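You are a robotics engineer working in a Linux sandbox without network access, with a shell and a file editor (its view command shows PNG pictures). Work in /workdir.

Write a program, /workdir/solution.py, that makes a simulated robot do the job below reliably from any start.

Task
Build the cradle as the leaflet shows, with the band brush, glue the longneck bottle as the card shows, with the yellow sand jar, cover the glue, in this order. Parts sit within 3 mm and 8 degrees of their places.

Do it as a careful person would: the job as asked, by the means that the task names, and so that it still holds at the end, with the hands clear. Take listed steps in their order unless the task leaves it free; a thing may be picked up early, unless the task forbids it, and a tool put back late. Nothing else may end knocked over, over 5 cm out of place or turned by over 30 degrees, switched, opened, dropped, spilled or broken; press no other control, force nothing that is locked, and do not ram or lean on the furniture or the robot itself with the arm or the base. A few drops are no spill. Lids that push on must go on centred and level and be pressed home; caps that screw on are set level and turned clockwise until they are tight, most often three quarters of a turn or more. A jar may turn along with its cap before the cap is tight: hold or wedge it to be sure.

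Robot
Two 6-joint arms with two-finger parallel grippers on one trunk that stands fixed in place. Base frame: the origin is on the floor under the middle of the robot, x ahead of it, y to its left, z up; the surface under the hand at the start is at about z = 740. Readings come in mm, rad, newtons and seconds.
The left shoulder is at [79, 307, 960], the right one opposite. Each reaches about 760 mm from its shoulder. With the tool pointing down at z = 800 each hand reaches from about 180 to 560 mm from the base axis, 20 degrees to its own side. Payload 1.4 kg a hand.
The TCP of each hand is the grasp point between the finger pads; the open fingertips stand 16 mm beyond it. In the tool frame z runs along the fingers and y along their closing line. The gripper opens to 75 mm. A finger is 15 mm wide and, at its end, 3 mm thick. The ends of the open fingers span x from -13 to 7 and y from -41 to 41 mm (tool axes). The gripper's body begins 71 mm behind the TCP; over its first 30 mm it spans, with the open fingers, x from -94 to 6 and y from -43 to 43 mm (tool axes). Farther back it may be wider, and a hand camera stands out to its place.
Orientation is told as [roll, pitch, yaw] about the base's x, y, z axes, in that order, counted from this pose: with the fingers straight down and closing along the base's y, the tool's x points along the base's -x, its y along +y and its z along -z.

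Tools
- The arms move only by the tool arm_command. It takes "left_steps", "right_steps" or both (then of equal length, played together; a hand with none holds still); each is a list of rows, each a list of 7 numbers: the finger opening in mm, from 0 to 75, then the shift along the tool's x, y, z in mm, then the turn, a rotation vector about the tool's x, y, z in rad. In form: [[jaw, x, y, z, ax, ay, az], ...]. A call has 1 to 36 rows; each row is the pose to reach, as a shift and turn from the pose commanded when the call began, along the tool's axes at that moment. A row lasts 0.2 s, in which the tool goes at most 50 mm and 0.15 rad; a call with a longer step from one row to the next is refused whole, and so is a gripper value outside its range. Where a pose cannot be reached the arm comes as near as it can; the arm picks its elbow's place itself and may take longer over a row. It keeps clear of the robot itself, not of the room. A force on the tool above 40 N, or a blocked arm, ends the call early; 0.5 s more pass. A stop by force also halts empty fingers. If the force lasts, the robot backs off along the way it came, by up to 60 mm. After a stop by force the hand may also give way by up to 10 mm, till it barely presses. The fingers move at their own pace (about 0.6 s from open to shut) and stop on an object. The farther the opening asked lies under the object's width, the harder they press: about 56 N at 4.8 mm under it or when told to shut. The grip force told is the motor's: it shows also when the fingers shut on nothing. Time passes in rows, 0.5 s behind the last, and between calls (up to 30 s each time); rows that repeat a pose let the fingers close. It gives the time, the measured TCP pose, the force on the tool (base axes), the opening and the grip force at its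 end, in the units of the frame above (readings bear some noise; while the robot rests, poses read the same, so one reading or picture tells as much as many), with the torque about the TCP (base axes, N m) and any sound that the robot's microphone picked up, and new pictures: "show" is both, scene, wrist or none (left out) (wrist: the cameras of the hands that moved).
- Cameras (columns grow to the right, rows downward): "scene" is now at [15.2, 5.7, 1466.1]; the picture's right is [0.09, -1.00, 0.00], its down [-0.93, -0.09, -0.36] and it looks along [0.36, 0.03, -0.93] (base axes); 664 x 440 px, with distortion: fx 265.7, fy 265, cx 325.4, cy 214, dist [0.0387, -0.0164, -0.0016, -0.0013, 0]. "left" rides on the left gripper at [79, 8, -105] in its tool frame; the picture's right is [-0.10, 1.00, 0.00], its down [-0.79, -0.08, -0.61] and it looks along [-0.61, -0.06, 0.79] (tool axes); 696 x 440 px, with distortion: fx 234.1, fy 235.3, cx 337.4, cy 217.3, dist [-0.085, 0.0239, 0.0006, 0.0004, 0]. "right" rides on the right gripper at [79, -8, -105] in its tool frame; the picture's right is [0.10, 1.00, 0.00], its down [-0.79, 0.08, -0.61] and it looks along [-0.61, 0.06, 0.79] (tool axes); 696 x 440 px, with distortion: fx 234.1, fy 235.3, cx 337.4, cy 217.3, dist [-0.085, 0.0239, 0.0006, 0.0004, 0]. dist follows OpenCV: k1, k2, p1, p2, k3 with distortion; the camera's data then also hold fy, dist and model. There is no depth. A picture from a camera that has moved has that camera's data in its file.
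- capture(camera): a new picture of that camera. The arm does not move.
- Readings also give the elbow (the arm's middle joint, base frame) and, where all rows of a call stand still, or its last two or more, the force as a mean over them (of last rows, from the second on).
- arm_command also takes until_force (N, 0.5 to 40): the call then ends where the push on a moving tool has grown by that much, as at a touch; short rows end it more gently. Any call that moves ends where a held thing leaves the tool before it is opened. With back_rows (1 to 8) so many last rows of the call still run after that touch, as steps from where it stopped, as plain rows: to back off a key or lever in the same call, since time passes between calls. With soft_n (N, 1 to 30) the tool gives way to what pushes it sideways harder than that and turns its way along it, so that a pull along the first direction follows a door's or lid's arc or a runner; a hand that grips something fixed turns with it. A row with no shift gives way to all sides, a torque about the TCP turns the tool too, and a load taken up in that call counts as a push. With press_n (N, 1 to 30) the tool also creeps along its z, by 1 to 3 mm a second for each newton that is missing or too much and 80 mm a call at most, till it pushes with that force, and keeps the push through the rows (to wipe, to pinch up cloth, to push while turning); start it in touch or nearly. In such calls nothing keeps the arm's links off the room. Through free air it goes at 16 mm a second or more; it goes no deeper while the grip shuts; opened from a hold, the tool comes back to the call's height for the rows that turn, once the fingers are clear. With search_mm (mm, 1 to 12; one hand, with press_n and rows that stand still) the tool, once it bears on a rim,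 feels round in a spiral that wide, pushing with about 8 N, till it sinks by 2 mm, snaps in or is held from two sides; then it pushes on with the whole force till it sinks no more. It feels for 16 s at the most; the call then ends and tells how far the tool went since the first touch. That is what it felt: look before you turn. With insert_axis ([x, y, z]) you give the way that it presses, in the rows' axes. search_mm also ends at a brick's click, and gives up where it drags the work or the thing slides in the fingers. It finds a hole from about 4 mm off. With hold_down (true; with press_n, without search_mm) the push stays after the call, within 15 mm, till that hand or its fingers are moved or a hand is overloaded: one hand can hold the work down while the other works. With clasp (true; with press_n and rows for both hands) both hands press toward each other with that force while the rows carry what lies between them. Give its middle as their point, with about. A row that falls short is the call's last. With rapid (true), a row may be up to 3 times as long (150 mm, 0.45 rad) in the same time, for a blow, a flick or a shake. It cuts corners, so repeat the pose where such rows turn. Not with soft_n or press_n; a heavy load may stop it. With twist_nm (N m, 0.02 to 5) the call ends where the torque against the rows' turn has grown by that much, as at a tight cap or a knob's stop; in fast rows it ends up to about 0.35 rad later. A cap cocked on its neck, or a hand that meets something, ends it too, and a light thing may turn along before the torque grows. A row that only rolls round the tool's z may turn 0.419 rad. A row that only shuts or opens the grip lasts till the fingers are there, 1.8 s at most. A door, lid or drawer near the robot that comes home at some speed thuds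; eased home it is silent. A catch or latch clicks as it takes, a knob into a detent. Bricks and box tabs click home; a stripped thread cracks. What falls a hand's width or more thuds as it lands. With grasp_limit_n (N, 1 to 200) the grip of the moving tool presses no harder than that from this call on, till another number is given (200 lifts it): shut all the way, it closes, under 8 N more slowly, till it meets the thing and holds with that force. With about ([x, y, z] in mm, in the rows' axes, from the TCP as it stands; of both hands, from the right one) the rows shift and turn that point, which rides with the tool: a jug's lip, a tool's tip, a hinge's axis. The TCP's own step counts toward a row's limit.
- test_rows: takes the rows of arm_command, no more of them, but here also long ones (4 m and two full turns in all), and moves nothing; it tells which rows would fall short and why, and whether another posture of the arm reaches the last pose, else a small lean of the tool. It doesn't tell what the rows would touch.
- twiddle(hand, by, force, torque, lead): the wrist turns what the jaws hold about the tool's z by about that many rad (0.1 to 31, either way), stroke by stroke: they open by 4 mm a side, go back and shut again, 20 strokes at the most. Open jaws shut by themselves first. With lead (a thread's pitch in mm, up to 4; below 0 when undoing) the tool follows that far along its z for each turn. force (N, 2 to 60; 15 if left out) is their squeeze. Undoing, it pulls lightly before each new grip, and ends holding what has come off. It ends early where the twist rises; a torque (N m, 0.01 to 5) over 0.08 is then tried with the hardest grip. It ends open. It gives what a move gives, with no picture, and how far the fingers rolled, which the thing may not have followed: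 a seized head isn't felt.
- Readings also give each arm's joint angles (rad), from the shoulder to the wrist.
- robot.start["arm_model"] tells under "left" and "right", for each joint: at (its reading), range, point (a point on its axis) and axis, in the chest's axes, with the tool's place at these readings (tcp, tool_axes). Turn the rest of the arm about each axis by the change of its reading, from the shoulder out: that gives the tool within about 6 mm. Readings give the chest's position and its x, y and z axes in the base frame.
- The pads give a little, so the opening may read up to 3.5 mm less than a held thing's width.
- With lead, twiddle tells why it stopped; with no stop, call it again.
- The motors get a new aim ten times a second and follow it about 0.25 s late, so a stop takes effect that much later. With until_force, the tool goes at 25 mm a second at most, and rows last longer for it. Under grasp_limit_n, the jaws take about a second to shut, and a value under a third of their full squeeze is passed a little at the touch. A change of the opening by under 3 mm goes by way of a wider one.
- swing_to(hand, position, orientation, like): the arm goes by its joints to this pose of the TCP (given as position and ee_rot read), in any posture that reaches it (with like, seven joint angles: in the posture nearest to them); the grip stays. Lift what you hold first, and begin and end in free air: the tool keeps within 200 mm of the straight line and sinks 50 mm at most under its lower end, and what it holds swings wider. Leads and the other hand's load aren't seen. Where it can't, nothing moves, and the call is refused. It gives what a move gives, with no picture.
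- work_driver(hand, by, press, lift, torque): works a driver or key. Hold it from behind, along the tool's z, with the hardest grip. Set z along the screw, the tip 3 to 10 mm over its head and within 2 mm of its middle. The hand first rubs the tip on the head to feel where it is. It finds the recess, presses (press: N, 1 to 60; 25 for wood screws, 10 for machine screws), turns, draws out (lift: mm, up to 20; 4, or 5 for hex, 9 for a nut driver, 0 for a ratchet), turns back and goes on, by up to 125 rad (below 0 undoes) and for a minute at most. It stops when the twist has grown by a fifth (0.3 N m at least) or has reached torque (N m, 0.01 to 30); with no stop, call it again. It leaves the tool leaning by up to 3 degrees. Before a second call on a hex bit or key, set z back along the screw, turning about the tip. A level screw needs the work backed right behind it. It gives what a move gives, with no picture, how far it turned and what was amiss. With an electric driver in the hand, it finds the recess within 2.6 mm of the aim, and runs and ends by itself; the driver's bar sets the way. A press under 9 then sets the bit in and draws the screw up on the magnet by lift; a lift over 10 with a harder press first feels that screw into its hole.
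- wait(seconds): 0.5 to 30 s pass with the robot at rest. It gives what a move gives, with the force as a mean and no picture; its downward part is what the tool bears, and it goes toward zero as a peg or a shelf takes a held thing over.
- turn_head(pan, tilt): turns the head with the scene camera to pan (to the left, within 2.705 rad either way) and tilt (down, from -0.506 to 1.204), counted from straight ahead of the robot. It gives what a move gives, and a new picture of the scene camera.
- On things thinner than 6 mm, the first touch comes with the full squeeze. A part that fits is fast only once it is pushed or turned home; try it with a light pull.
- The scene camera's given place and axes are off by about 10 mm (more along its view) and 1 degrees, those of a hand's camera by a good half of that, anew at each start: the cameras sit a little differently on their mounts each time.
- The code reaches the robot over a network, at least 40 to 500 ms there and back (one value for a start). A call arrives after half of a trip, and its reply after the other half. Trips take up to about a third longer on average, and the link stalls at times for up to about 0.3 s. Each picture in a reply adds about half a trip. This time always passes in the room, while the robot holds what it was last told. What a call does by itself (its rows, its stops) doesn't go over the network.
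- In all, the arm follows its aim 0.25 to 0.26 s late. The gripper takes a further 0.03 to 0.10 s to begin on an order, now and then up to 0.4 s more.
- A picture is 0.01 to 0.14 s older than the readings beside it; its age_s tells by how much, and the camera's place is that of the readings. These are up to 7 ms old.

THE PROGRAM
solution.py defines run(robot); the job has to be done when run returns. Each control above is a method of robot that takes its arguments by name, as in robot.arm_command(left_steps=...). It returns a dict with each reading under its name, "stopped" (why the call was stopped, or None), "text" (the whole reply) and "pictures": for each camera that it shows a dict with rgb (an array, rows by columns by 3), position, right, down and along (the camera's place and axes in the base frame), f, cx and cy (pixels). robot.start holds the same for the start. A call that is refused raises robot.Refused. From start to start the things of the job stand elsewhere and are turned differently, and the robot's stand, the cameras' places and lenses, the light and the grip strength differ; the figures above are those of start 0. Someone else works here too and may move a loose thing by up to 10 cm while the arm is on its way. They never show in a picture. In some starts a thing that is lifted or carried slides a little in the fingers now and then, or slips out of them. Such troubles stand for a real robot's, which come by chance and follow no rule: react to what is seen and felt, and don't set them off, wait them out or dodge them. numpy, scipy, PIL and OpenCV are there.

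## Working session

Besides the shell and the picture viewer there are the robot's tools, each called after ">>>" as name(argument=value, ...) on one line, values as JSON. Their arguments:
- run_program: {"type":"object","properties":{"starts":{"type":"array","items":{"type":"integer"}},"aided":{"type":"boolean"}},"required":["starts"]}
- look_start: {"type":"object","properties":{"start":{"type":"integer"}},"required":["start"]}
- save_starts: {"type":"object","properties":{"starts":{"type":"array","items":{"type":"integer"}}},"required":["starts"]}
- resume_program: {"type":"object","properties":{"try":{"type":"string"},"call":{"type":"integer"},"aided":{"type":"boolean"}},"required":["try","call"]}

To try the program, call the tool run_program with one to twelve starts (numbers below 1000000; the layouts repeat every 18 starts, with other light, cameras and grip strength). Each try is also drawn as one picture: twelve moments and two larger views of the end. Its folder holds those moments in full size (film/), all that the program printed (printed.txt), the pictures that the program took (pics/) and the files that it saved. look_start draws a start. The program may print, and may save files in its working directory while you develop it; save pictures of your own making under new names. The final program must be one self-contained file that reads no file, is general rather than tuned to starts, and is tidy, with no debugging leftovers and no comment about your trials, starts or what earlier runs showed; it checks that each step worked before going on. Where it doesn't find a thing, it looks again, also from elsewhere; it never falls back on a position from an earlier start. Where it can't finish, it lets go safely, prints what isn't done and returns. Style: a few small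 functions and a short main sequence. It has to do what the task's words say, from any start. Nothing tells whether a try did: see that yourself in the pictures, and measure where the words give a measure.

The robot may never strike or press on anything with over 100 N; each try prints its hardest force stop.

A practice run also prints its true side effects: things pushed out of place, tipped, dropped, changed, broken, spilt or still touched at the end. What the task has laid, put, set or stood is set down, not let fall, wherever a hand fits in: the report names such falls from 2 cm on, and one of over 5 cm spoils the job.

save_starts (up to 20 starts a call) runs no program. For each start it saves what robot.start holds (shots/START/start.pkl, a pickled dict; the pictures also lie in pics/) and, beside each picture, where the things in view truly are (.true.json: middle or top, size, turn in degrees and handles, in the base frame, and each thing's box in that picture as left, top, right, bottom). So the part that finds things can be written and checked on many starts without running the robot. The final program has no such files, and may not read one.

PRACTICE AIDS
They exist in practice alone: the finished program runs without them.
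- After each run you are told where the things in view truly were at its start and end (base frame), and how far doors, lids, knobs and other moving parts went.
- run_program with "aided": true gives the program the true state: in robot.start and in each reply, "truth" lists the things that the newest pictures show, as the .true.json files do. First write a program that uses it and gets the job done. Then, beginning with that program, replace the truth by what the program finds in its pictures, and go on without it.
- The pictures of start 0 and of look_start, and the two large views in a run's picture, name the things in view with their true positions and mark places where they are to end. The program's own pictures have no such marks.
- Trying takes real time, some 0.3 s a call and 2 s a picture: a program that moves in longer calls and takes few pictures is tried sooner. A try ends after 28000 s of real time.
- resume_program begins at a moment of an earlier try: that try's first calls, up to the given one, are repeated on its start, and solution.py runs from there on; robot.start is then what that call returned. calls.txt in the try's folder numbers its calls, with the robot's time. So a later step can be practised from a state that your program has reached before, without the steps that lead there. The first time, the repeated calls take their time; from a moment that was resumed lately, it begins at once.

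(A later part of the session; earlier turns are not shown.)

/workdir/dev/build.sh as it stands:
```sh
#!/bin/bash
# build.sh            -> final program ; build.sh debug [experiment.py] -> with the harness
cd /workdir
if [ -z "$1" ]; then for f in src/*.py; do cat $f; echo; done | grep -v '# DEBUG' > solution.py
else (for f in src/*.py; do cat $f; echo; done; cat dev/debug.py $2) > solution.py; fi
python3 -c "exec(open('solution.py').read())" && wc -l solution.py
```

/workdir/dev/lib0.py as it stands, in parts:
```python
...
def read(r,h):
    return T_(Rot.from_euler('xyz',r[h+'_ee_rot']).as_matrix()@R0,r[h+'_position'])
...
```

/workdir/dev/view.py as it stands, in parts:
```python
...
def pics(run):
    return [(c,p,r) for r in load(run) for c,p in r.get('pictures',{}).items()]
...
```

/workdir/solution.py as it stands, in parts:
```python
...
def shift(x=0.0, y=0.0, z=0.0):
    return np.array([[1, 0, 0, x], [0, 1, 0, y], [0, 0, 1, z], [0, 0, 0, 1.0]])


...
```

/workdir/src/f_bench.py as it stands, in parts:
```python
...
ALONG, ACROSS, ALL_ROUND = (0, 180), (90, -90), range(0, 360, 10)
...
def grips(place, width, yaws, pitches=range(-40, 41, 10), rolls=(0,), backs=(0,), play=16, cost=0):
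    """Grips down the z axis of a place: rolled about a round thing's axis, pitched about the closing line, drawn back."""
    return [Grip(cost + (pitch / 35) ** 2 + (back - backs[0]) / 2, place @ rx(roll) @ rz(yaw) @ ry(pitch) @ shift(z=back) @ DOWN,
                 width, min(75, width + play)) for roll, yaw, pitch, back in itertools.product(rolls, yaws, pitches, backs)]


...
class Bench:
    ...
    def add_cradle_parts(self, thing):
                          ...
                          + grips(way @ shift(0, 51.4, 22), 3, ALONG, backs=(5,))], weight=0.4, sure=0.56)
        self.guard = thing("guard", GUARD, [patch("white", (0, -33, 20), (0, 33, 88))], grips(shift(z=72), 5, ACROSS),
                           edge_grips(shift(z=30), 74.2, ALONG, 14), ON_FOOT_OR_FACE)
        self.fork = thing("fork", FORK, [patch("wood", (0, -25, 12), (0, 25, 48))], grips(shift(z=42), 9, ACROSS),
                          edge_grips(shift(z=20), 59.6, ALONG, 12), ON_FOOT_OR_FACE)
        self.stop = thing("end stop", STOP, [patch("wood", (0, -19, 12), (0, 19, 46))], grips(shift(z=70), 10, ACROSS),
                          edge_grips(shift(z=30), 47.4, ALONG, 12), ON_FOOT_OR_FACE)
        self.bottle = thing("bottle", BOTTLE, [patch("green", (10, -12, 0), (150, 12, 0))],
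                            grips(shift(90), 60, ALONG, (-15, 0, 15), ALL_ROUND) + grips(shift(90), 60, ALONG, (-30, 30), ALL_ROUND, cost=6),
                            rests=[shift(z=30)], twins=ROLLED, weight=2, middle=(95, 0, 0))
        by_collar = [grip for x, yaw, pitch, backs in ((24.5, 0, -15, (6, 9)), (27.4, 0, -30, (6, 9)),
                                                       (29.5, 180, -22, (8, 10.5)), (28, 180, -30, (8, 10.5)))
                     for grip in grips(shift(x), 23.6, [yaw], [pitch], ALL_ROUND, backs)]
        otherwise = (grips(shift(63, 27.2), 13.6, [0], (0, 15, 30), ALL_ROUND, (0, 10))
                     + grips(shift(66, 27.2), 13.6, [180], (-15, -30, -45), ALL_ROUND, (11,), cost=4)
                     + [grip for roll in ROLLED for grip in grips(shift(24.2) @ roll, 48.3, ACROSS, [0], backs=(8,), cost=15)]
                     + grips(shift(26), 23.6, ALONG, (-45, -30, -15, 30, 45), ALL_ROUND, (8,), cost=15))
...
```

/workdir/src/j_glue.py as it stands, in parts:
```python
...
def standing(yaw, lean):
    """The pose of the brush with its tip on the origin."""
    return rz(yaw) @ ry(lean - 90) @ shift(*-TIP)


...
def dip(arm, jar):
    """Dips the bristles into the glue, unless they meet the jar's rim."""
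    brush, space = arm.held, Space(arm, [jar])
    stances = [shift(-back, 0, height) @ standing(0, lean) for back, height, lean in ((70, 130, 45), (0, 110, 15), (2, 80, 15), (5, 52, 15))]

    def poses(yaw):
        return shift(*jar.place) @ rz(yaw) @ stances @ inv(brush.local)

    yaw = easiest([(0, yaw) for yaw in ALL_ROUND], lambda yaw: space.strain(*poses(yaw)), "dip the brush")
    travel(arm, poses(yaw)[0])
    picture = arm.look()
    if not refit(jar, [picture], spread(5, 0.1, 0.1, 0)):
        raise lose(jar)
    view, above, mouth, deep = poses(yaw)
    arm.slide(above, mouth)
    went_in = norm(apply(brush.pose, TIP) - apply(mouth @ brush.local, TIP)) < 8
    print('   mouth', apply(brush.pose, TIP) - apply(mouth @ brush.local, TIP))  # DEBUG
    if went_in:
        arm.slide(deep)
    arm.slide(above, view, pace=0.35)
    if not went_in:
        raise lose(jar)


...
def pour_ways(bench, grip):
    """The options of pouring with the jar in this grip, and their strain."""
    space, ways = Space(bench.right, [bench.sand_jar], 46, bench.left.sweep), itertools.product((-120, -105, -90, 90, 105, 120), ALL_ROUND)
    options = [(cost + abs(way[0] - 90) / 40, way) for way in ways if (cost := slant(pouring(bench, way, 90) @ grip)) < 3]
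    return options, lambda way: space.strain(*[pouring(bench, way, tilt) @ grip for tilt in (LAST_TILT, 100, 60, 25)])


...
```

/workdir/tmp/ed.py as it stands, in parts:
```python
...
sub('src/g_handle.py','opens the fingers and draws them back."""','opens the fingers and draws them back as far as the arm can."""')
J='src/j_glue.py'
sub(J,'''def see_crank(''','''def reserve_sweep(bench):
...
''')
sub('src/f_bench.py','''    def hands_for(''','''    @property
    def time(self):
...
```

```bash
cd /workdir; python3 - <<'E'
import re,glob
def sub(p,a,b):
    s=open(p).read(); assert a in s,a; open(p,'w').write(s.replace(a,b))
sub('src/f_bench.py',"ALL_ROUND) + grips(shift(90), 60, ALONG, (-30, 30)","ALL_ROUND)\n                            + grips(shift(90), 60, ALONG, (-30, 30)")
sub('src/j_glue.py',"@ standing(0, lean) for back, height","@ standing(0, lean)\n               for back, height")
for i,p in enumerate(sorted(glob.glob('src/*.py'))):
    s=open(p).read().strip('\n'); open(p,'w').write(('\n' if i else '')+s+'\n')
E
sed -i "s/| grep -v '# DEBUG' > solution.py/| grep -v '# DEBUG' | head -n -1 > solution.py/" dev/build.sh
dev/build.sh; awk 'length>140' solution.py | wc -l; tail -c 120 solution.py | cat -A | tail -2; rm -rf tmp/src_bak7; cp -r src tmp/src_bak7; cp solution.py tmp/final_036.py; df -h . | tail -1
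```

```text
2204 solution.py
0
        persist(bench, empty_hands)$
        print("Not done:", ", ".join(step[0] for step in steps))$
/dev/vda        252G   13G   69G  16% /
```

>>> run_program(starts=[216,217,218,220,221,222,225,228,229,231,232,233])

```text
start 216: the program ran to its end; ended at 429 s after 169 calls; force stops 0; side effects: none; picture: runs/036_start216/film.png
truly, at the start (base frame, mm): cradle bed middle [345.0, 105.0, 748.0], turned -90.0 degrees; roller cheek middle [419.0, 502.0, 767.0], turned -93.0 degrees; roller cheek middle [416.0, 447.0, 767.0], turned -93.0 degrees; rubber roller middle [237.0, 478.0, 762.0], turned -5.0 degrees; rubber roller middle [292.0, 476.0, 762.0], turned -5.0 degrees; end stop middle [413.0, 392.0, 789.0], turned -93.0 degrees; neck fork middle [410.0, 333.0, 780.0], turned -93.0 degrees; catch pan middle [298.0, 345.0, 757.0], turned 120.0 degrees; sand guard middle [340.0, 473.0, 794.0], turned -93.0 degrees; longneck bottle middle [420.0, -193.0, 779.0], turned 111.0 degrees; crank cork middle [363.0, -313.0, 759.0], turned -72.0 degrees; band brush middle [346.0, -154.0, 765.0], turned 91.0 degrees; yellow sand jar middle [211.0, 71.0, 779.0], turned -146.0 degrees; cradle parts tray middle [339.0, 411.0, 761.0], turned -93.0 degrees; glue jar middle [210.0, -257.0, 787.0], turned 96.0 degrees; bottle and brush tray middle [392.0, -196.0, 761.0], turned -89.0 degrees
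truly, at the end (base frame, mm): cradle bed middle [317.0, 97.0, 748.0], turned 56.0 degrees; roller cheek middle [252.0, 0.0, 767.0], turned -124.0 degrees; roller cheek middle [429.0, 411.0, 757.0], turned -179.0 degrees; rubber roller middle [237.0, 478.0, 762.0], turned -4.0 degrees; rubber roller middle [292.0, 476.0, 762.0], turned -4.0 degrees; end stop middle [413.0, 388.0, 789.0], turned -93.0 degrees; neck fork middle [410.0, 333.0, 780.0], turned -93.0 degrees; catch pan middle [298.0, 345.0, 757.0], turned 120.0 degrees; sand guard middle [340.0, 473.0, 794.0], turned -93.0 degrees; longneck bottle middle [420.0, -193.0, 779.0], turned 111.0 degrees; crank cork middle [363.0, -313.0, 759.0], turned -72.0 degrees; band brush middle [346.0, -154.0, 765.0], turned 91.0 degrees; yellow sand jar middle [270.0, -93.0, 779.0], turned 168.0 degrees; cradle parts tray middle [339.0, 411.0, 761.0], turned -93.0 degrees; glue jar middle [210.0, -257.0, 787.0], turned 96.0 degrees; bottle and brush tray middle [392.0, -196.0, 761.0], turned -89.0 degrees
Trouble: stopped in row 12 (left hand): the held thing left the tool; the commanded pose is now the measured one
Trouble: the cheek lies where no hand can pick it up
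Trouble: the cheek lies where no hand can pick it up
Trouble: the cheek lies where no hand can pick it up
Trouble: the cheek lies where no hand can pick it up
Trouble: the cheek lies where no hand can pick it up
Trouble: the cheek lies where no hand can pick it up
Not done: set the cheek, set the roller, set the roller, set the pan, set the end stop, set the fork, set the guard, set the bottle, press the crank in, centre the bottle, make room at the sand jar, glue the band, cover the glue with sand, leave the bottle in its place, put the sand jar back

start 217: the program ran to its end; ended at 1599 s after 729 calls; force stops 0; side effects: none; picture: runs/036_start217/film.png
truly, at the start (base frame, mm): cradle bed middle [445.0, 55.0, 748.0], turned -90.0 degrees; roller cheek middle [500.0, 474.0, 767.0], turned -85.0 degrees; roller cheek middle [505.0, 420.0, 767.0], turned -85.0 degrees; rubber roller middle [324.0, 427.0, 762.0], turned -46.0 degrees; rubber roller middle [378.0, 431.0, 762.0], turned -46.0 degrees; end stop middle [509.0, 365.0, 789.0], turned -85.0 degrees; neck fork middle [514.0, 305.0, 780.0], turned -85.0 degrees; catch pan middle [367.0, 300.0, 757.0], turned -85.0 degrees; sand guard middle [426.0, 435.0, 794.0], turned -85.0 degrees; longneck bottle middle [543.0, -253.0, 779.0], turned 106.0 degrees; crank cork middle [460.0, -443.0, 751.0], turned 114.0 degrees; band brush middle [470.0, -212.0, 765.0], turned 90.0 degrees; yellow sand jar middle [345.0, -189.0, 779.0], turned -53.0 degrees; cradle parts tray middle [433.0, 374.0, 761.0], turned -85.0 degrees; glue jar middle [308.0, -347.0, 787.0], turned 104.0 degrees; bottle and brush tray middle [515.0, -255.0, 761.0], turned -90.0 degrees
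truly, at the end (base frame, mm): cradle bed middle [385.0, 38.0, 748.0], turned 58.0 degrees; roller cheek middle [323.0, -63.0, 767.0], turned -122.0 degrees; roller cheek middle [372.0, 17.0, 767.0], turned -122.0 degrees; rubber roller middle [327.0, -10.0, 776.0], turned 148.0 degrees; rubber roller middle [369.0, -35.0, 776.0], turned 148.0 degrees; end stop middle [313.0, -79.0, 789.0], turned -121.0 degrees; neck fork middle [432.0, 114.0, 780.0], turned -122.0 degrees; catch pan middle [407.0, 73.0, 757.0], turned 59.0 degrees; sand guard middle [354.0, 106.0, 794.0], turned 58.0 degrees; longneck bottle middle [378.0, 26.0, 809.0], turned -32.0 degrees; crank cork middle [440.0, 149.0, 809.0], turned 148.0 degrees; band brush middle [470.0, -209.0, 765.0], turned 90.0 degrees; yellow sand jar middle [348.0, -192.0, 779.0], turned -43.0 degrees; glue jar middle [308.0, -347.0, 787.0], turned 104.0 degrees; cradle parts tray middle [433.0, 374.0, 761.0], turned -85.0 degrees; bottle and brush tray middle [514.0, -255.0, 761.0], turned -90.0 degrees

start 218: the program did not end by itself; ended at 118 s after 29 calls; force stops 0; side effects: none; picture: runs/036_start218/film.png
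truly, at the start (base frame, mm): cradle bed middle [395.0, 55.0, 748.0], turned -90.0 degrees; roller cheek middle [468.0, 466.0, 767.0], turned -93.0 degrees; roller cheek middle [466.0, 411.0, 767.0], turned -93.0 degrees; rubber roller middle [287.0, 442.0, 762.0], turned -92.0 degrees; rubber roller middle [342.0, 439.0, 762.0], turned -92.0 degrees; end stop middle [463.0, 356.0, 789.0], turned -93.0 degrees; neck fork middle [460.0, 296.0, 780.0], turned -93.0 degrees; catch pan middle [575.0, 359.0, 751.0], turned 1.0 degrees; sand guard middle [390.0, 437.0, 794.0], turned -93.0 degrees; longneck bottle middle [493.0, -253.0, 779.0], turned 106.0 degrees; crank cork middle [342.0, -397.0, 751.0], turned 113.0 degrees; band brush middle [420.0, -213.0, 765.0], turned 90.0 degrees; yellow sand jar middle [255.0, 152.0, 779.0], turned 11.0 degrees; cradle parts tray middle [389.0, 375.0, 761.0], turned -93.0 degrees; glue jar middle [313.0, -310.0, 787.0], turned 95.0 degrees; bottle and brush tray middle [465.0, -255.0, 761.0], turned -90.0 degrees
truly, at the end (base frame, mm): cradle bed middle [395.0, 55.0, 748.0], turned -90.0 degrees; roller cheek middle [468.0, 466.0, 767.0], turned -93.0 degrees; roller cheek middle [466.0, 411.0, 767.0], turned -93.0 degrees; rubber roller middle [287.0, 442.0, 762.0], turned -92.0 degrees; rubber roller middle [342.0, 439.0, 762.0], turned -92.0 degrees; end stop middle [463.0, 356.0, 789.0], turned -93.0 degrees; neck fork middle [460.0, 296.0, 780.0], turned -93.0 degrees; catch pan middle [575.0, 359.0, 751.0], turned 1.0 degrees; sand guard middle [390.0, 437.0, 794.0], turned -93.0 degrees; longneck bottle middle [493.0, -253.0, 779.0], turned 106.0 degrees; crank cork middle [342.0, -397.0, 751.0], turned 113.0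 degrees; band brush middle [420.0, -213.0, 765.0], turned 90.0 degrees; yellow sand jar middle [255.0, 152.0, 779.0], turned 11.0 degrees; glue jar middle [313.0, -310.0, 787.0], turned 95.0 degrees; cradle parts tray middle [389.0, 375.0, 761.0], turned -93.0 degrees; bottle cradle leaflet middle [715.0, 68.0, 873.0], turned -94.0 degrees

start 220: the program did not end by itself; ended at 103 s after 30 calls; force stops 0; side effects: none; picture: runs/036_start220/film.png
truly, at the start (base frame, mm): cradle bed middle [395.0, -45.0, 748.0], turned -90.0 degrees; roller cheek middle [451.0, 385.0, 767.0], turned -87.0 degrees; roller cheek middle [454.0, 330.0, 767.0], turned -87.0 degrees; rubber roller middle [273.0, 342.0, 762.0], turned -83.0 degrees; rubber roller middle [328.0, 345.0, 762.0], turned -83.0 degrees; end stop middle [457.0, 275.0, 789.0], turned -87.0 degrees; neck fork middle [460.0, 215.0, 780.0], turned -87.0 degrees; catch pan middle [255.0, -1.0, 751.0], turned 170.0 degrees; sand guard middle [376.0, 347.0, 794.0], turned -87.0 degrees; longneck bottle middle [493.0, -353.0, 779.0], turned 112.0 degrees; crank cork middle [373.0, -478.0, 751.0], turned -25.0 degrees; band brush middle [420.0, -312.0, 765.0], turned 90.0 degrees; yellow sand jar middle [275.0, -272.0, 779.0], turned -168.0 degrees; bottle and brush tray middle [465.0, -355.0, 761.0], turned -90.0 degrees; glue jar middle [290.0, -436.0, 787.0], turned 78.0 degrees; cradle parts tray middle [381.0, 286.0, 761.0], turned -87.0 degrees
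truly, at the end (base frame, mm): cradle bed middle [395.0, -45.0, 748.0], turned -90.0 degrees; roller cheek middle [451.0, 385.0, 767.0], turned -87.0 degrees; roller cheek middle [454.0, 330.0, 767.0], turned -87.0 degrees; rubber roller middle [273.0, 342.0, 762.0], turned -83.0 degrees; rubber roller middle [328.0, 345.0, 762.0], turned -83.0 degrees; end stop middle [457.0, 275.0, 789.0], turned -87.0 degrees; neck fork middle [460.0, 215.0, 780.0], turned -87.0 degrees; catch pan middle [255.0, -1.0, 751.0], turned 170.0 degrees; sand guard middle [376.0, 347.0, 794.0], turned -87.0 degrees; longneck bottle middle [493.0, -353.0, 779.0], turned 112.0 degrees; crank cork middle [373.0, -478.0, 751.0], turned -25.0 degrees; band brush middle [420.0, -312.0, 765.0], turned 90.0 degrees; yellow sand jar middle [275.0, -272.0, 779.0], turned -168.0 degrees; glue jar middle [290.0, -436.0, 787.0], turned 78.0 degrees; cradle parts tray middle [381.0, 286.0, 761.0], turned -87.0 degrees; bottle and brush tray middle [465.0, -355.0, 761.0], turned -90.0 degrees

start 221: the program ran to its end; ended at 1778 s after 824 calls; force stops 0; side effects: none; picture: runs/036_start221/film.png
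truly, at the start (base frame, mm): cradle bed middle [387.0, 42.0, 748.0], turned 87.0 degrees; roller cheek middle [489.0, 447.0, 767.0], turned -87.0 degrees; roller cheek middle [491.0, 392.0, 767.0], turned -87.0 degrees; rubber roller middle [311.0, 406.0, 762.0], turned -48.0 degrees; rubber roller middle [365.0, 409.0, 762.0], turned -48.0 degrees; end stop middle [494.0, 337.0, 789.0], turned -87.0 degrees; neck fork middle [497.0, 277.0, 780.0], turned -87.0 degrees; catch pan middle [349.0, 278.0, 757.0], turned -87.0 degrees; sand guard middle [413.0, 411.0, 794.0], turned -87.0 degrees; longneck bottle middle [543.0, -253.0, 779.0], turned 106.0 degrees; crank cork middle [355.0, -425.0, 751.0], turned 106.0 degrees; band brush middle [470.0, -212.0, 765.0], turned 90.0 degrees; yellow sand jar middle [387.0, -175.0, 779.0], turned 75.0 degrees; glue jar middle [315.0, -280.0, 787.0], turned 110.0 degrees; cradle parts tray middle [418.0, 349.0, 761.0], turned -87.0 degrees; bottle and brush tray middle [515.0, -255.0, 761.0], turned -90.0 degrees
truly, at the end (base frame, mm): cradle bed middle [372.0, 31.0, 748.0], turned 58.0 degrees; roller cheek middle [310.0, -68.0, 767.0], turned -122.0 degrees; roller cheek middle [359.0, 10.0, 767.0], turned -122.0 degrees; rubber roller middle [314.0, -16.0, 776.0], turned 148.0 degrees; rubber roller middle [355.0, -42.0, 776.0], turned 148.0 degrees; end stop middle [299.0, -84.0, 789.0], turned -122.0 degrees; neck fork middle [420.0, 107.0, 780.0], turned -122.0 degrees; catch pan middle [395.0, 67.0, 757.0], turned -122.0 degrees; sand guard middle [342.0, 100.0, 794.0], turned 58.0 degrees; longneck bottle middle [365.0, 20.0, 809.0], turned -32.0 degrees; crank cork middle [427.0, 142.0, 809.0], turned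 148.0 degrees; band brush middle [468.0, -207.0, 766.0], turned 90.0 degrees; yellow sand jar middle [384.0, -457.0, 779.0], turned -150.0 degrees; glue jar middle [312.0, -280.0, 787.0], turned 109.0 degrees; cradle parts tray middle [418.0, 349.0, 761.0], turned -87.0 degrees; bottle and brush tray middle [514.0, -255.0, 761.0], turned -90.0 degrees
Trouble: the guard leans in its slot
Trouble: the guard leans in its slot

start 222: the program ran to its end; ended at 1604 s after 722 calls; force stops 0; side effects: none; picture: runs/036_start222/film.png
truly, at the start (base frame, mm): cradle bed middle [422.0, 85.0, 748.0], turned 0.0 degrees; roller cheek middle [509.0, 450.0, 767.0], turned -84.0 degrees; roller cheek middle [515.0, 395.0, 767.0], turned -84.0 degrees; rubber roller middle [333.0, 399.0, 762.0], turned -45.0 degrees; rubber roller middle [388.0, 405.0, 762.0], turned -45.0 degrees; end stop middle [520.0, 341.0, 789.0], turned -84.0 degrees; neck fork middle [526.0, 281.0, 780.0], turned -84.0 degrees; catch pan middle [379.0, 273.0, 757.0], turned -84.0 degrees; sand guard middle [436.0, 410.0, 794.0], turned -84.0 degrees; longneck bottle middle [543.0, -223.0, 779.0], turned 102.0 degrees; crank cork middle [467.0, -427.0, 751.0], turned -7.0 degrees; band brush middle [474.0, -177.0, 765.0], turned 85.0 degrees; yellow sand jar middle [317.0, -174.0, 779.0], turned 9.0 degrees; glue jar middle [321.0, -343.0, 787.0], turned 57.0 degrees; cradle parts tray middle [444.0, 348.0, 761.0], turned -84.0 degrees; bottle and brush tray middle [515.0, -223.0, 761.0], turned -95.0 degrees
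truly, at the end (base frame, mm): cradle bed middle [393.0, 27.0, 748.0], turned 59.0 degrees; roller cheek middle [331.0, -74.0, 767.0], turned -121.0 degrees; roller cheek middle [380.0, 6.0, 767.0], turned -121.0 degrees; rubber roller middle [335.0, -21.0, 776.0], turned 149.0 degrees; rubber roller middle [377.0, -45.0, 776.0], turned -31.0 degrees; end stop middle [322.0, -90.0, 789.0], turned -121.0 degrees; neck fork middle [439.0, 103.0, 780.0], turned -121.0 degrees; catch pan middle [415.0, 63.0, 757.0], turned -121.0 degrees; sand guard middle [362.0, 95.0, 794.0], turned 59.0 degrees; longneck bottle middle [385.0, 15.0, 809.0], turned -31.0 degrees; crank cork middle [464.0, 127.0, 816.0], turned -31.0 degrees; band brush middle [473.0, -172.0, 765.0], turned 86.0 degrees; yellow sand jar middle [318.0, -174.0, 779.0], turned 8.0 degrees; glue jar middle [321.0, -343.0, 787.0], turned 57.0 degrees; cradle parts tray middle [444.0, 348.0, 761.0], turned -84.0 degrees; bottle and brush tray middle [514.0, -222.0, 761.0], turned -95.0 degrees

start 225: the program ran to its end; ended at 2587 s after 989 calls; force stops 0; side effects: none; picture: runs/036_start225/film.png
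truly, at the start (base frame, mm): cradle bed middle [495.0, 105.0, 748.0], turned -90.0 degrees; roller cheek middle [557.0, 524.0, 767.0], turned -92.0 degrees; roller cheek middle [555.0, 469.0, 767.0], turned -92.0 degrees; rubber roller middle [376.0, 498.0, 762.0], turned -68.0 degrees; rubber roller middle [431.0, 496.0, 762.0], turned -68.0 degrees; end stop middle [553.0, 414.0, 789.0], turned -92.0 degrees; neck fork middle [551.0, 354.0, 780.0], turned -92.0 degrees; catch pan middle [426.0, 384.0, 757.0], turned 93.0 degrees; sand guard middle [479.0, 494.0, 794.0], turned -92.0 degrees; longneck bottle middle [602.0, -205.0, 779.0], turned 107.0 degrees; crank cork middle [621.0, -25.0, 751.0], turned -64.0 degrees; band brush middle [529.0, -166.0, 765.0], turned 91.0 degrees; yellow sand jar middle [404.0, -148.0, 779.0], turned 58.0 degrees; glue jar middle [403.0, -302.0, 787.0], turned 99.0 degrees; cradle parts tray middle [479.0, 432.0, 761.0], turned -92.0 degrees; bottle and brush tray middle [575.0, -208.0, 761.0], turned -89.0 degrees
truly, at the end (base frame, mm): cradle bed middle [429.0, 61.0, 748.0], turned 66.0 degrees; roller cheek middle [381.0, -47.0, 767.0], turned -114.0 degrees; roller cheek middle [419.0, 38.0, 767.0], turned -114.0 degrees; rubber roller middle [378.0, 6.0, 776.0], turned 156.0 degrees; rubber roller middle [423.0, -13.0, 776.0], turned -24.0 degrees; end stop middle [373.0, -64.0, 789.0], turned -114.0 degrees; neck fork middle [465.0, 142.0, 780.0], turned -114.0 degrees; catch pan middle [446.0, 99.0, 757.0], turned 66.0 degrees; sand guard middle [389.0, 124.0, 794.0], turned 66.0 degrees; longneck bottle middle [423.0, 48.0, 809.0], turned -24.0 degrees; crank cork middle [489.0, 169.0, 804.0], turned -24.0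 degrees; band brush middle [530.0, -162.0, 765.0], turned 91.0 degrees; yellow sand jar middle [411.0, -183.0, 779.0], turned 40.0 degrees; glue jar middle [403.0, -302.0, 787.0], turned 99.0 degrees; cradle parts tray middle [479.0, 432.0, 761.0], turned -92.0 degrees
Trouble: the brush is not where it should be
Trouble: the brush is not where it should be
Trouble: the brush is not where it should be
Trouble: the brush is not where it should be
Trouble: a place is out of the right arm's reach
Trouble: found no way to pour the sand
Trouble: a place is out of the right arm's reach

start 228: the program ran to its end; ended at 1728 s after 756 calls; force stops 0; side effects: none; picture: runs/036_start228/film.png
truly, at the start (base frame, mm): cradle bed middle [495.0, 55.0, 748.0], turned -90.0 degrees; roller cheek middle [548.0, 465.0, 767.0], turned -92.0 degrees; roller cheek middle [546.0, 410.0, 767.0], turned -92.0 degrees; rubber roller middle [367.0, 439.0, 762.0], turned -53.0 degrees; rubber roller middle [422.0, 437.0, 762.0], turned -53.0 degrees; end stop middle [544.0, 355.0, 789.0], turned -92.0 degrees; neck fork middle [541.0, 295.0, 780.0], turned -92.0 degrees; catch pan middle [395.0, 308.0, 757.0], turned -92.0 degrees; sand guard middle [470.0, 435.0, 794.0], turned -92.0 degrees; longneck bottle middle [584.0, -256.0, 779.0], turned 108.0 degrees; crank cork middle [360.0, -66.0, 751.0], turned 151.0 degrees; band brush middle [510.0, -218.0, 765.0], turned 92.0 degrees; yellow sand jar middle [410.0, -163.0, 779.0], turned 38.0 degrees; glue jar middle [398.0, -285.0, 787.0], turned 121.0 degrees; cradle parts tray middle [469.0, 373.0, 761.0], turned -92.0 degrees; bottle and brush tray middle [557.0, -259.0, 761.0], turned -88.0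 degrees
truly, at the end (base frame, mm): cradle bed middle [434.0, 41.0, 748.0], turned 66.0 degrees; roller cheek middle [385.0, -67.0, 767.0], turned -114.0 degrees; roller cheek middle [424.0, 19.0, 767.0], turned -114.0 degrees; rubber roller middle [382.0, -14.0, 776.0], turned -24.0 degrees; end stop middle [377.0, -84.0, 789.0], turned -114.0 degrees; neck fork middle [471.0, 122.0, 780.0], turned -114.0 degrees; catch pan middle [452.0, 79.0, 757.0], turned -114.0 degrees; sand guard middle [395.0, 105.0, 794.0], turned 65.0 degrees; longneck bottle middle [427.0, 27.0, 809.0], turned -24.0 degrees; crank cork middle [491.0, 148.0, 800.0], turned -24.0 degrees; band brush middle [510.0, -213.0, 765.0], turned 93.0 degrees; yellow sand jar middle [410.0, -391.0, 779.0], turned 2.0 degrees; glue jar middle [398.0, -285.0, 787.0], turned 121.0 degrees; cradle parts tray middle [469.0, 373.0, 761.0], turned -92.0 degrees

start 229: the program did not end by itself; ended at 104 s after 30 calls; force stops 0; side effects: none; picture: runs/036_start229/film.png
truly, at the start (base frame, mm): cradle bed middle [494.0, -45.0, 748.0], turned -15.0 degrees; roller cheek middle [560.0, 387.0, 767.0], turned -89.0 degrees; roller cheek middle [562.0, 332.0, 767.0], turned -89.0 degrees; rubber roller middle [381.0, 350.0, 762.0], turned -50.0 degrees; rubber roller middle [436.0, 351.0, 762.0], turned -50.0 degrees; end stop middle [563.0, 277.0, 789.0], turned -89.0 degrees; neck fork middle [564.0, 217.0, 780.0], turned -89.0 degrees; catch pan middle [417.0, 221.0, 757.0], turned -89.0 degrees; sand guard middle [484.0, 352.0, 794.0], turned -89.0 degrees; longneck bottle middle [602.0, -308.0, 779.0], turned 104.0 degrees; crank cork middle [493.0, -481.0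, 751.0], turned -114.0 degrees; band brush middle [530.0, -266.0, 765.0], turned 88.0 degrees; yellow sand jar middle [349.0, -212.0, 779.0], turned 61.0 degrees; glue jar middle [409.0, -314.0, 787.0], turned 62.0 degrees; cradle parts tray middle [488.0, 290.0, 761.0], turned -89.0 degrees; bottle and brush tray middle [574.0, -309.0, 761.0], turned -92.0 degrees
truly, at the end (base frame, mm): cradle bed middle [494.0, -45.0, 748.0], turned -15.0 degrees; roller cheek middle [560.0, 387.0, 767.0], turned -89.0 degrees; roller cheek middle [562.0, 332.0, 767.0], turned -89.0 degrees; rubber roller middle [381.0, 350.0, 762.0], turned -50.0 degrees; rubber roller middle [436.0, 351.0, 762.0], turned -50.0 degrees; end stop middle [563.0, 277.0, 789.0], turned -89.0 degrees; neck fork middle [564.0, 217.0, 780.0], turned -89.0 degrees; catch pan middle [417.0, 221.0, 757.0], turned -89.0 degrees; sand guard middle [484.0, 352.0, 794.0], turned -89.0 degrees; longneck bottle middle [602.0, -308.0, 779.0], turned 104.0 degrees; crank cork middle [493.0, -481.0, 751.0], turned -114.0 degrees; band brush middle [530.0, -266.0, 765.0], turned 88.0 degrees; yellow sand jar middle [349.0, -212.0, 779.0], turned 61.0 degrees; glue jar middle [409.0, -314.0, 787.0], turned 62.0 degrees; cradle parts tray middle [488.0, 290.0, 761.0], turned -89.0 degrees

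start 231: the program ran to its end; ended at 1929 s after 898 calls; force stops 0; side effects: none; picture: runs/036_start231/film.png
truly, at the start (base frame, mm): cradle bed middle [495.0, -95.0, 748.0], turned -90.0 degrees; roller cheek middle [561.0, 317.0, 767.0], turned -91.0 degrees; roller cheek middle [559.0, 262.0, 767.0], turned -91.0 degrees; rubber roller middle [380.0, 288.0, 762.0], turned -52.0 degrees; rubber roller middle [435.0, 287.0, 762.0], turned -52.0 degrees; end stop middle [558.0, 207.0, 789.0], turned -91.0 degrees; neck fork middle [557.0, 148.0, 780.0], turned -91.0 degrees; catch pan middle [410.0, 158.0, 757.0], turned -91.0 degrees; sand guard middle [483.0, 286.0, 794.0], turned -91.0 degrees; longneck bottle middle [597.0, -417.0, 779.0], turned 106.0 degrees; crank cork middle [652.0, -200.0, 751.0], turned -24.0 degrees; band brush middle [525.0, -376.0, 765.0], turned 89.0 degrees; yellow sand jar middle [339.0, -96.0, 779.0], turned -5.0 degrees; cradle parts tray middle [484.0, 224.0, 761.0], turned -91.0 degrees; glue jar middle [372.0, -491.0, 787.0], turned 56.0 degrees
truly, at the end (base frame, mm): cradle bed middle [450.0, -86.0, 748.0], turned 65.0 degrees; roller cheek middle [399.0, -192.0, 767.0], turned -115.0 degrees; roller cheek middle [439.0, -108.0, 767.0], turned -115.0 degrees; rubber roller middle [397.0, -140.0, 776.0], turned -25.0 degrees; end stop middle [391.0, -209.0, 789.0], turned -115.0 degrees; neck fork middle [488.0, -5.0, 780.0], turned -115.0 degrees; catch pan middle [468.0, -48.0, 757.0], turned -116.0 degrees; sand guard middle [412.0, -21.0, 794.0], turned -116.0 degrees; longneck bottle middle [443.0, -100.0, 809.0], turned -25.0 degrees; crank cork middle [511.0, 20.0, 803.0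], turned -25.0 degrees; band brush middle [522.0, -371.0, 765.0], turned 89.0 degrees; yellow sand jar middle [410.0, -314.0, 779.0], turned -36.0 degrees; glue jar middle [372.0, -491.0, 787.0], turned 56.0 degrees; cradle parts tray middle [483.0, 224.0, 761.0], turned -91.0 degrees; bottle and brush tray middle [568.0, -418.0, 761.0], turned -90.0 degrees

start 232: the program ran to its end; ended at 1690 s after 813 calls; force stops 0; side effects: none; picture: runs/036_start232/film.png
truly, at the start (base frame, mm): cradle bed middle [321.0, 59.0, 748.0], turned -172.0 degrees; roller cheek middle [399.0, 443.0, 767.0], turned -89.0 degrees; roller cheek middle [400.0, 388.0, 767.0], turned -89.0 degrees; rubber roller middle [220.0, 408.0, 762.0], turned -53.0 degrees; rubber roller middle [275.0, 409.0, 762.0], turned -53.0 degrees; end stop middle [400.0, 333.0, 789.0], turned -89.0 degrees; neck fork middle [401.0, 273.0, 780.0], turned -89.0 degrees; catch pan middle [247.0, 292.0, 757.0], turned 110.0 degrees; sand guard middle [323.0, 409.0, 794.0], turned -89.0 degrees; longneck bottle middle [445.0, -243.0, 779.0], turned 106.0 degrees; crank cork middle [312.0, -428.0, 751.0], turned 94.0 degrees; band brush middle [372.0, -203.0, 765.0], turned 90.0 degrees; yellow sand jar middle [276.0, -169.0, 779.0], turned 71.0 degrees; cradle parts tray middle [325.0, 347.0, 761.0], turned -89.0 degrees; glue jar middle [223.0, -299.0, 787.0], turned 75.0 degrees; bottle and brush tray middle [417.0, -245.0, 761.0], turned -90.0 degrees
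truly, at the end (base frame, mm): cradle bed middle [318.0, 31.0, 748.0], turned 58.0 degrees; roller cheek middle [256.0, -70.0, 767.0], turned -122.0 degrees; roller cheek middle [305.0, 10.0, 767.0], turned -122.0 degrees; rubber roller middle [260.0, -17.0, 776.0], turned 148.0 degrees; rubber roller middle [301.0, -43.0, 776.0], turned 148.0 degrees; end stop middle [246.0, -85.0, 789.0], turned -122.0 degrees; neck fork middle [365.0, 106.0, 780.0], turned -122.0 degrees; catch pan middle [340.0, 67.0, 757.0], turned 58.0 degrees; sand guard middle [287.0, 99.0, 794.0], turned 58.0 degrees; longneck bottle middle [310.0, 18.0, 809.0], turned -32.0 degrees; crank cork middle [373.0, 140.0, 805.0], turned 148.0 degrees; band brush middle [374.0, -187.0, 765.0], turned 89.0 degrees; yellow sand jar middle [264.0, -175.0, 779.0], turned 121.0 degrees; glue jar middle [223.0, -299.0, 787.0], turned 75.0 degrees; cradle parts tray middle [325.0, 347.0, 761.0], turned -89.0 degrees; bottle and brush tray middle [418.0, -235.0, 761.0], turned -91.0 degrees
Trouble: found no way to dip the brush
Trouble: the sand jar stops the fingers
Trouble: a place is out of the right arm's reach
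Trouble: found no way to pour the sand

start 233: the program ran to its end; ended at 1766 s after 716 calls; force stops 0; side effects: none; picture: runs/036_start233/film.png
truly, at the start (base frame, mm): cradle bed middle [395.0, 55.0, 748.0], turned -90.0 degrees; roller cheek middle [444.0, 483.0, 767.0], turned -89.0 degrees; roller cheek middle [445.0, 428.0, 767.0], turned -89.0 degrees; rubber roller middle [265.0, 446.0, 762.0], turned -50.0 degrees; rubber roller middle [320.0, 448.0, 762.0], turned -50.0 degrees; end stop middle [446.0, 373.0, 789.0], turned -89.0 degrees; neck fork middle [448.0, 313.0, 780.0], turned -89.0 degrees; catch pan middle [301.0, 317.0, 757.0], turned -89.0 degrees; sand guard middle [368.0, 449.0, 794.0], turned -89.0 degrees; longneck bottle middle [493.0, -253.0, 779.0], turned 111.0 degrees; crank cork middle [367.0, -203.0, 752.0], turned -38.0 degrees; band brush middle [420.0, -213.0, 765.0], turned 90.0 degrees; yellow sand jar middle [276.0, -247.0, 779.0], turned -137.0 degrees; cradle parts tray middle [371.0, 387.0, 761.0], turned -89.0 degrees; glue jar middle [277.0, -344.0, 787.0], turned 104.0 degrees; bottle and brush tray middle [465.0, -255.0, 761.0], turned -90.0 degrees
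truly, at the end (base frame, mm): cradle bed middle [367.0, 52.0, 748.0], turned 58.0 degrees; roller cheek middle [304.0, -48.0, 767.0], turned -122.0 degrees; roller cheek middle [353.0, 31.0, 767.0], turned -122.0 degrees; rubber roller middle [307.0, 4.0, 776.0], turned 148.0 degrees; rubber roller middle [349.0, -22.0, 776.0], turned 148.0 degrees; end stop middle [293.0, -64.0, 789.0], turned -122.0 degrees; neck fork middle [414.0, 127.0, 780.0], turned -122.0 degrees; catch pan middle [389.0, 87.0, 757.0], turned 58.0 degrees; sand guard middle [337.0, 120.0, 794.0], turned -123.0 degrees; longneck bottle middle [358.0, 39.0, 809.0], turned -32.0 degrees; crank cork middle [439.0, 150.0, 801.0], turned -32.0 degrees; band brush middle [418.0, -207.0, 765.0], turned 89.0 degrees; yellow sand jar middle [277.0, -241.0, 779.0], turned -138.0 degrees; glue jar middle [277.0, -344.0, 787.0], turned 104.0 degrees; cradle parts tray middle [370.0, 387.0, 761.0], turned -89.0 degrees; bottle and brush tray middle [464.0, -255.0, 761.0], turned -90.0 degrees
```

```bash
cd /workdir; for s in 218 220 229; do ls runs/036_start$s; tail -12 runs/036_start$s/printed.txt; done; for d in runs/036_*; do echo $d $(stat -c %y $d/calls.txt | cut -c12-19) $(stat -c %y $d/solution.py | cut -c12-19) $(ls -lt --time-style=full-iso $d/pics | sed -n 2p | awk '{print substr($7,1,8)}'); done; free -m; cat /sys/fs/cgroup/memory.max /sys/fs/cgroup/memory.events 2>/dev/null; tail -3 runs/036_start220/calls.txt
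```

```text
calls.txt
film
film.png
pics
printed.txt
solution.py
calls.txt
film
film.png
pics
printed.txt
solution.py
calls.txt
film
film.png
pics
printed.txt
solution.py
runs/036_start216 00:00:00 21:57:46 00:00:00
runs/036_start217 00:00:00 21:57:18 00:00:00
runs/036_start218 00:00:00 21:57:18 00:00:00
runs/036_start220 00:00:00 21:57:48 00:00:00
runs/036_start221 00:00:00 21:58:12 00:00:00
runs/036_start222 00:00:00 21:58:14 00:00:00
runs/036_start225 00:00:00 21:57:46 00:00:00
runs/036_start228 00:00:00 21:57:19 00:00:00
runs/036_start229 00:00:00 21:57:16 00:00:00
runs/036_start231 00:00:00 21:58:16 00:00:00
runs/036_start232 00:00:00 21:57:47 00:00:00
runs/036_start233 00:00:00 21:58:15 00:00:00
               total        used        free      shared  buff/cache   available
Mem:            3984         363        3637          13         215        3621
Swap:              0           0           0
28 97.9 s arm_command
29 102.0 s arm_command
30 103.2 s turn_head
```

View /workdir/runs/036_start216/film.png

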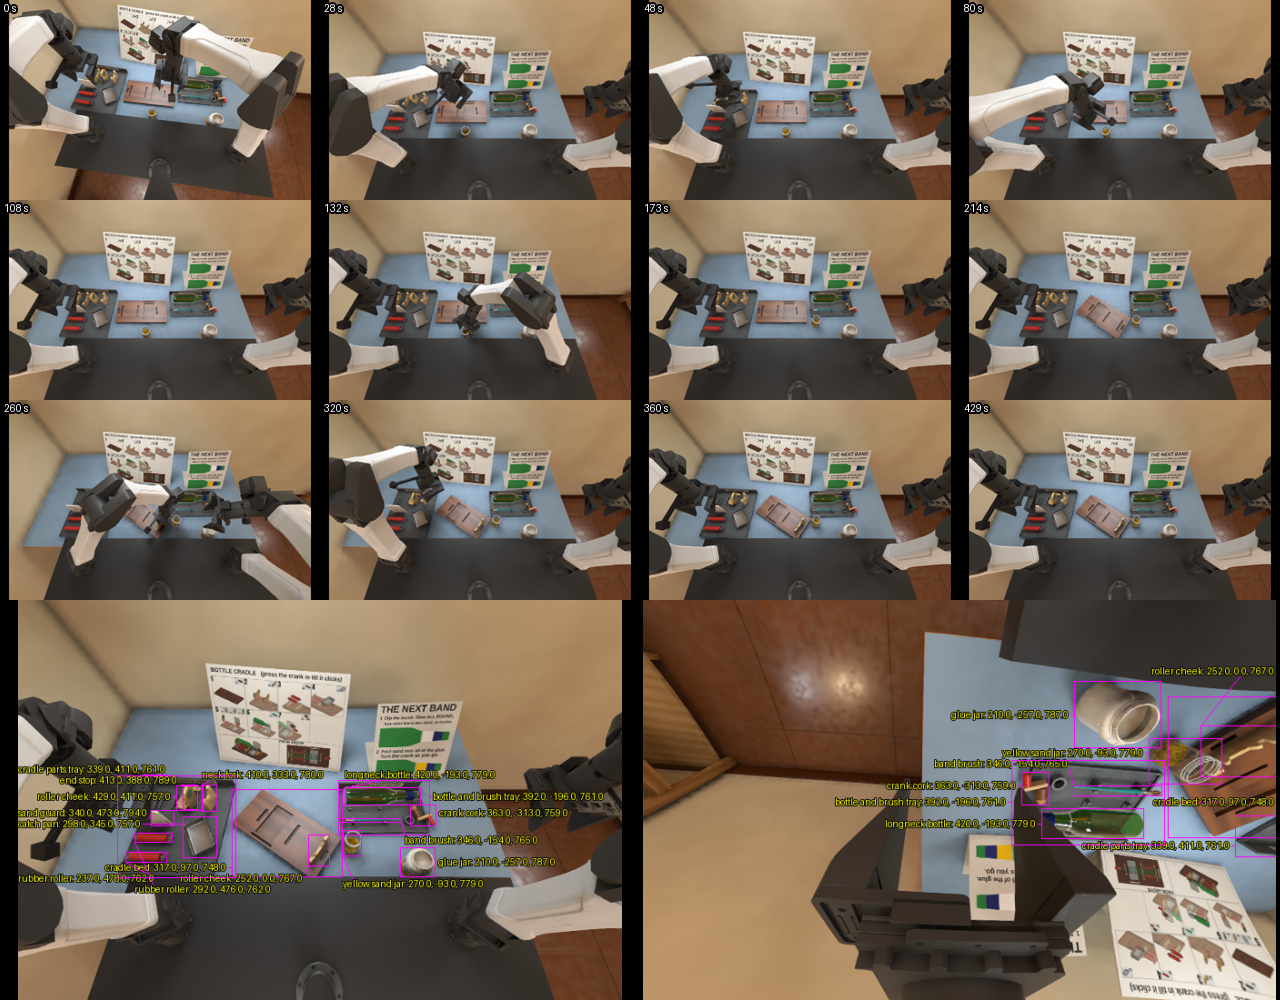

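```bash
cd /workdir; cat > dev/pics.py <<'E'
import cv2,glob,os,sys,numpy as np
def ls(s,a,b,cam=''): return sorted([f for f in glob.glob(f'/workdir/runs/{RUN}_start{s}/pics/*{cam}.png') if a<=int(os.path.basename(f).split('_')[0])<=b],key=lambda f:int(os.path.basename(f).split('_')[0]))
RUN='036'
def tile(f,w=520,crop=None):
    im=cv2.imread(f); im=im if 'scene' in f or 'film' in f else im[::-1,::-1]
    if crop: im=im[crop[1]:crop[3],crop[0]:crop[2]]
    im=cv2.resize(im,(w,int(w*(440/696 if not crop else (crop[3]-crop[1])/(crop[2]-crop[0])))),interpolation=cv2.INTER_CUBIC); cv2.putText(im,f.split('start')[1][:3]+' '+os.path.basename(f)[:-4],(2,12),0,.4,(0,255,255)); return im
def sheet(ims,n,out):
    ims=ims+[0*ims[0]]*(-len(ims)%n); cv2.imwrite(out,np.vstack([np.hstack(ims[i:i+n]) for i in range(0,len(ims),n)]))
E
python3 - <<'E'
exec(open('/workdir/dev/pics.py').read())
F=ls(225,498,535)+ls(225,583,605); print([os.path.basename(f) for f in F]); sheet([tile(f) for f in F[:12]],3,'/workdir/tmp/a.png')
sheet([tile(f,696) for f in ls(216,132,157,'left')],2,'/workdir/tmp/b.png')
E
sed -n '450,472p;745,772p' runs/036_start225/calls.txt | tr '\n' ';'; echo; grep "turn_head\|swing" runs/036_start232/calls.txt | tail -16 | tr '\n' ';'
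```

```text
['498_scene.png', '500_right.png', '502_right.png', '504_right.png', '518_right.png', '520_scene.png', '522_right.png', '524_right.png', '526_right.png', '584_right.png', '586_right.png', '588_right.png', '595_right.png', '604_right.png']
450 1175.9 s turn_head;451 1181.8 s arm_command;452 1183.0 s arm_command;453 1185.7 s arm_command;454 1187.0 s arm_command;455 1190.0 s arm_command;456 1191.2 s arm_command;457 1192.9 s arm_command;458 1194.1 s arm_command;459 1195.6 s arm_command;460 1197.2 s arm_command;461 1198.5 s swing_to;462 1200.2 s arm_command;463 1201.5 s arm_command;464 1203.9 s arm_command;465 1206.2 s arm_command;466 1207.6 s swing_to;467 1212.3 s arm_command;468 1213.9 s arm_command;469 1218.0 s arm_command;470 1219.2 s arm_command;471 1224.1 s arm_command;472 1225.7 s turn_head;745 1909.0 s arm_command;746 1910.9 s arm_command;747 1912.2 s arm_command;748 1913.4 s arm_command;749 1915.7 s arm_command;750 1917.4 s arm_command;751 1918.6 s arm_command;752 1920.7 s arm_command;753 1923.1 s arm_command;754 1924.4 s swing_to;755 1926.1 s arm_command;756 1927.3 s arm_command;757 1932.8 s arm_command;758 1934.6 s arm_command;759 1935.8 s arm_command;760 1937.3 s arm_command;761 1939.1 s swing_to;762 1942.8 s arm_command;763 1944.5 s arm_command;764 1945.7 s swing_to;765 1947.4 s arm_command;766 1948.7 s arm_command;767 1952.8 s arm_command;768 1954.2 s arm_command;769 1955.7 s arm_command;770 1957.5 s swing_to;771 1961.2 s arm_command;772 1975.8 s arm_command;
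138 326.0 s turn_head;168 394.9 s turn_head;199 450.5 s turn_head;230 510.3 s turn_head;260 560.1 s turn_head;290 628.1 s turn_head;321 685.1 s turn_head;418 856.4 s turn_head;431 875.7 s swing_to;437 886.2 s swing_to;615 1242.0 s swing_to;620 1247.8 s swing_to;733 1525.8 s swing_to;740 1538.1 s swing_to;743 1544.3 s swing_to;749 1554.1 s swing_to;
```

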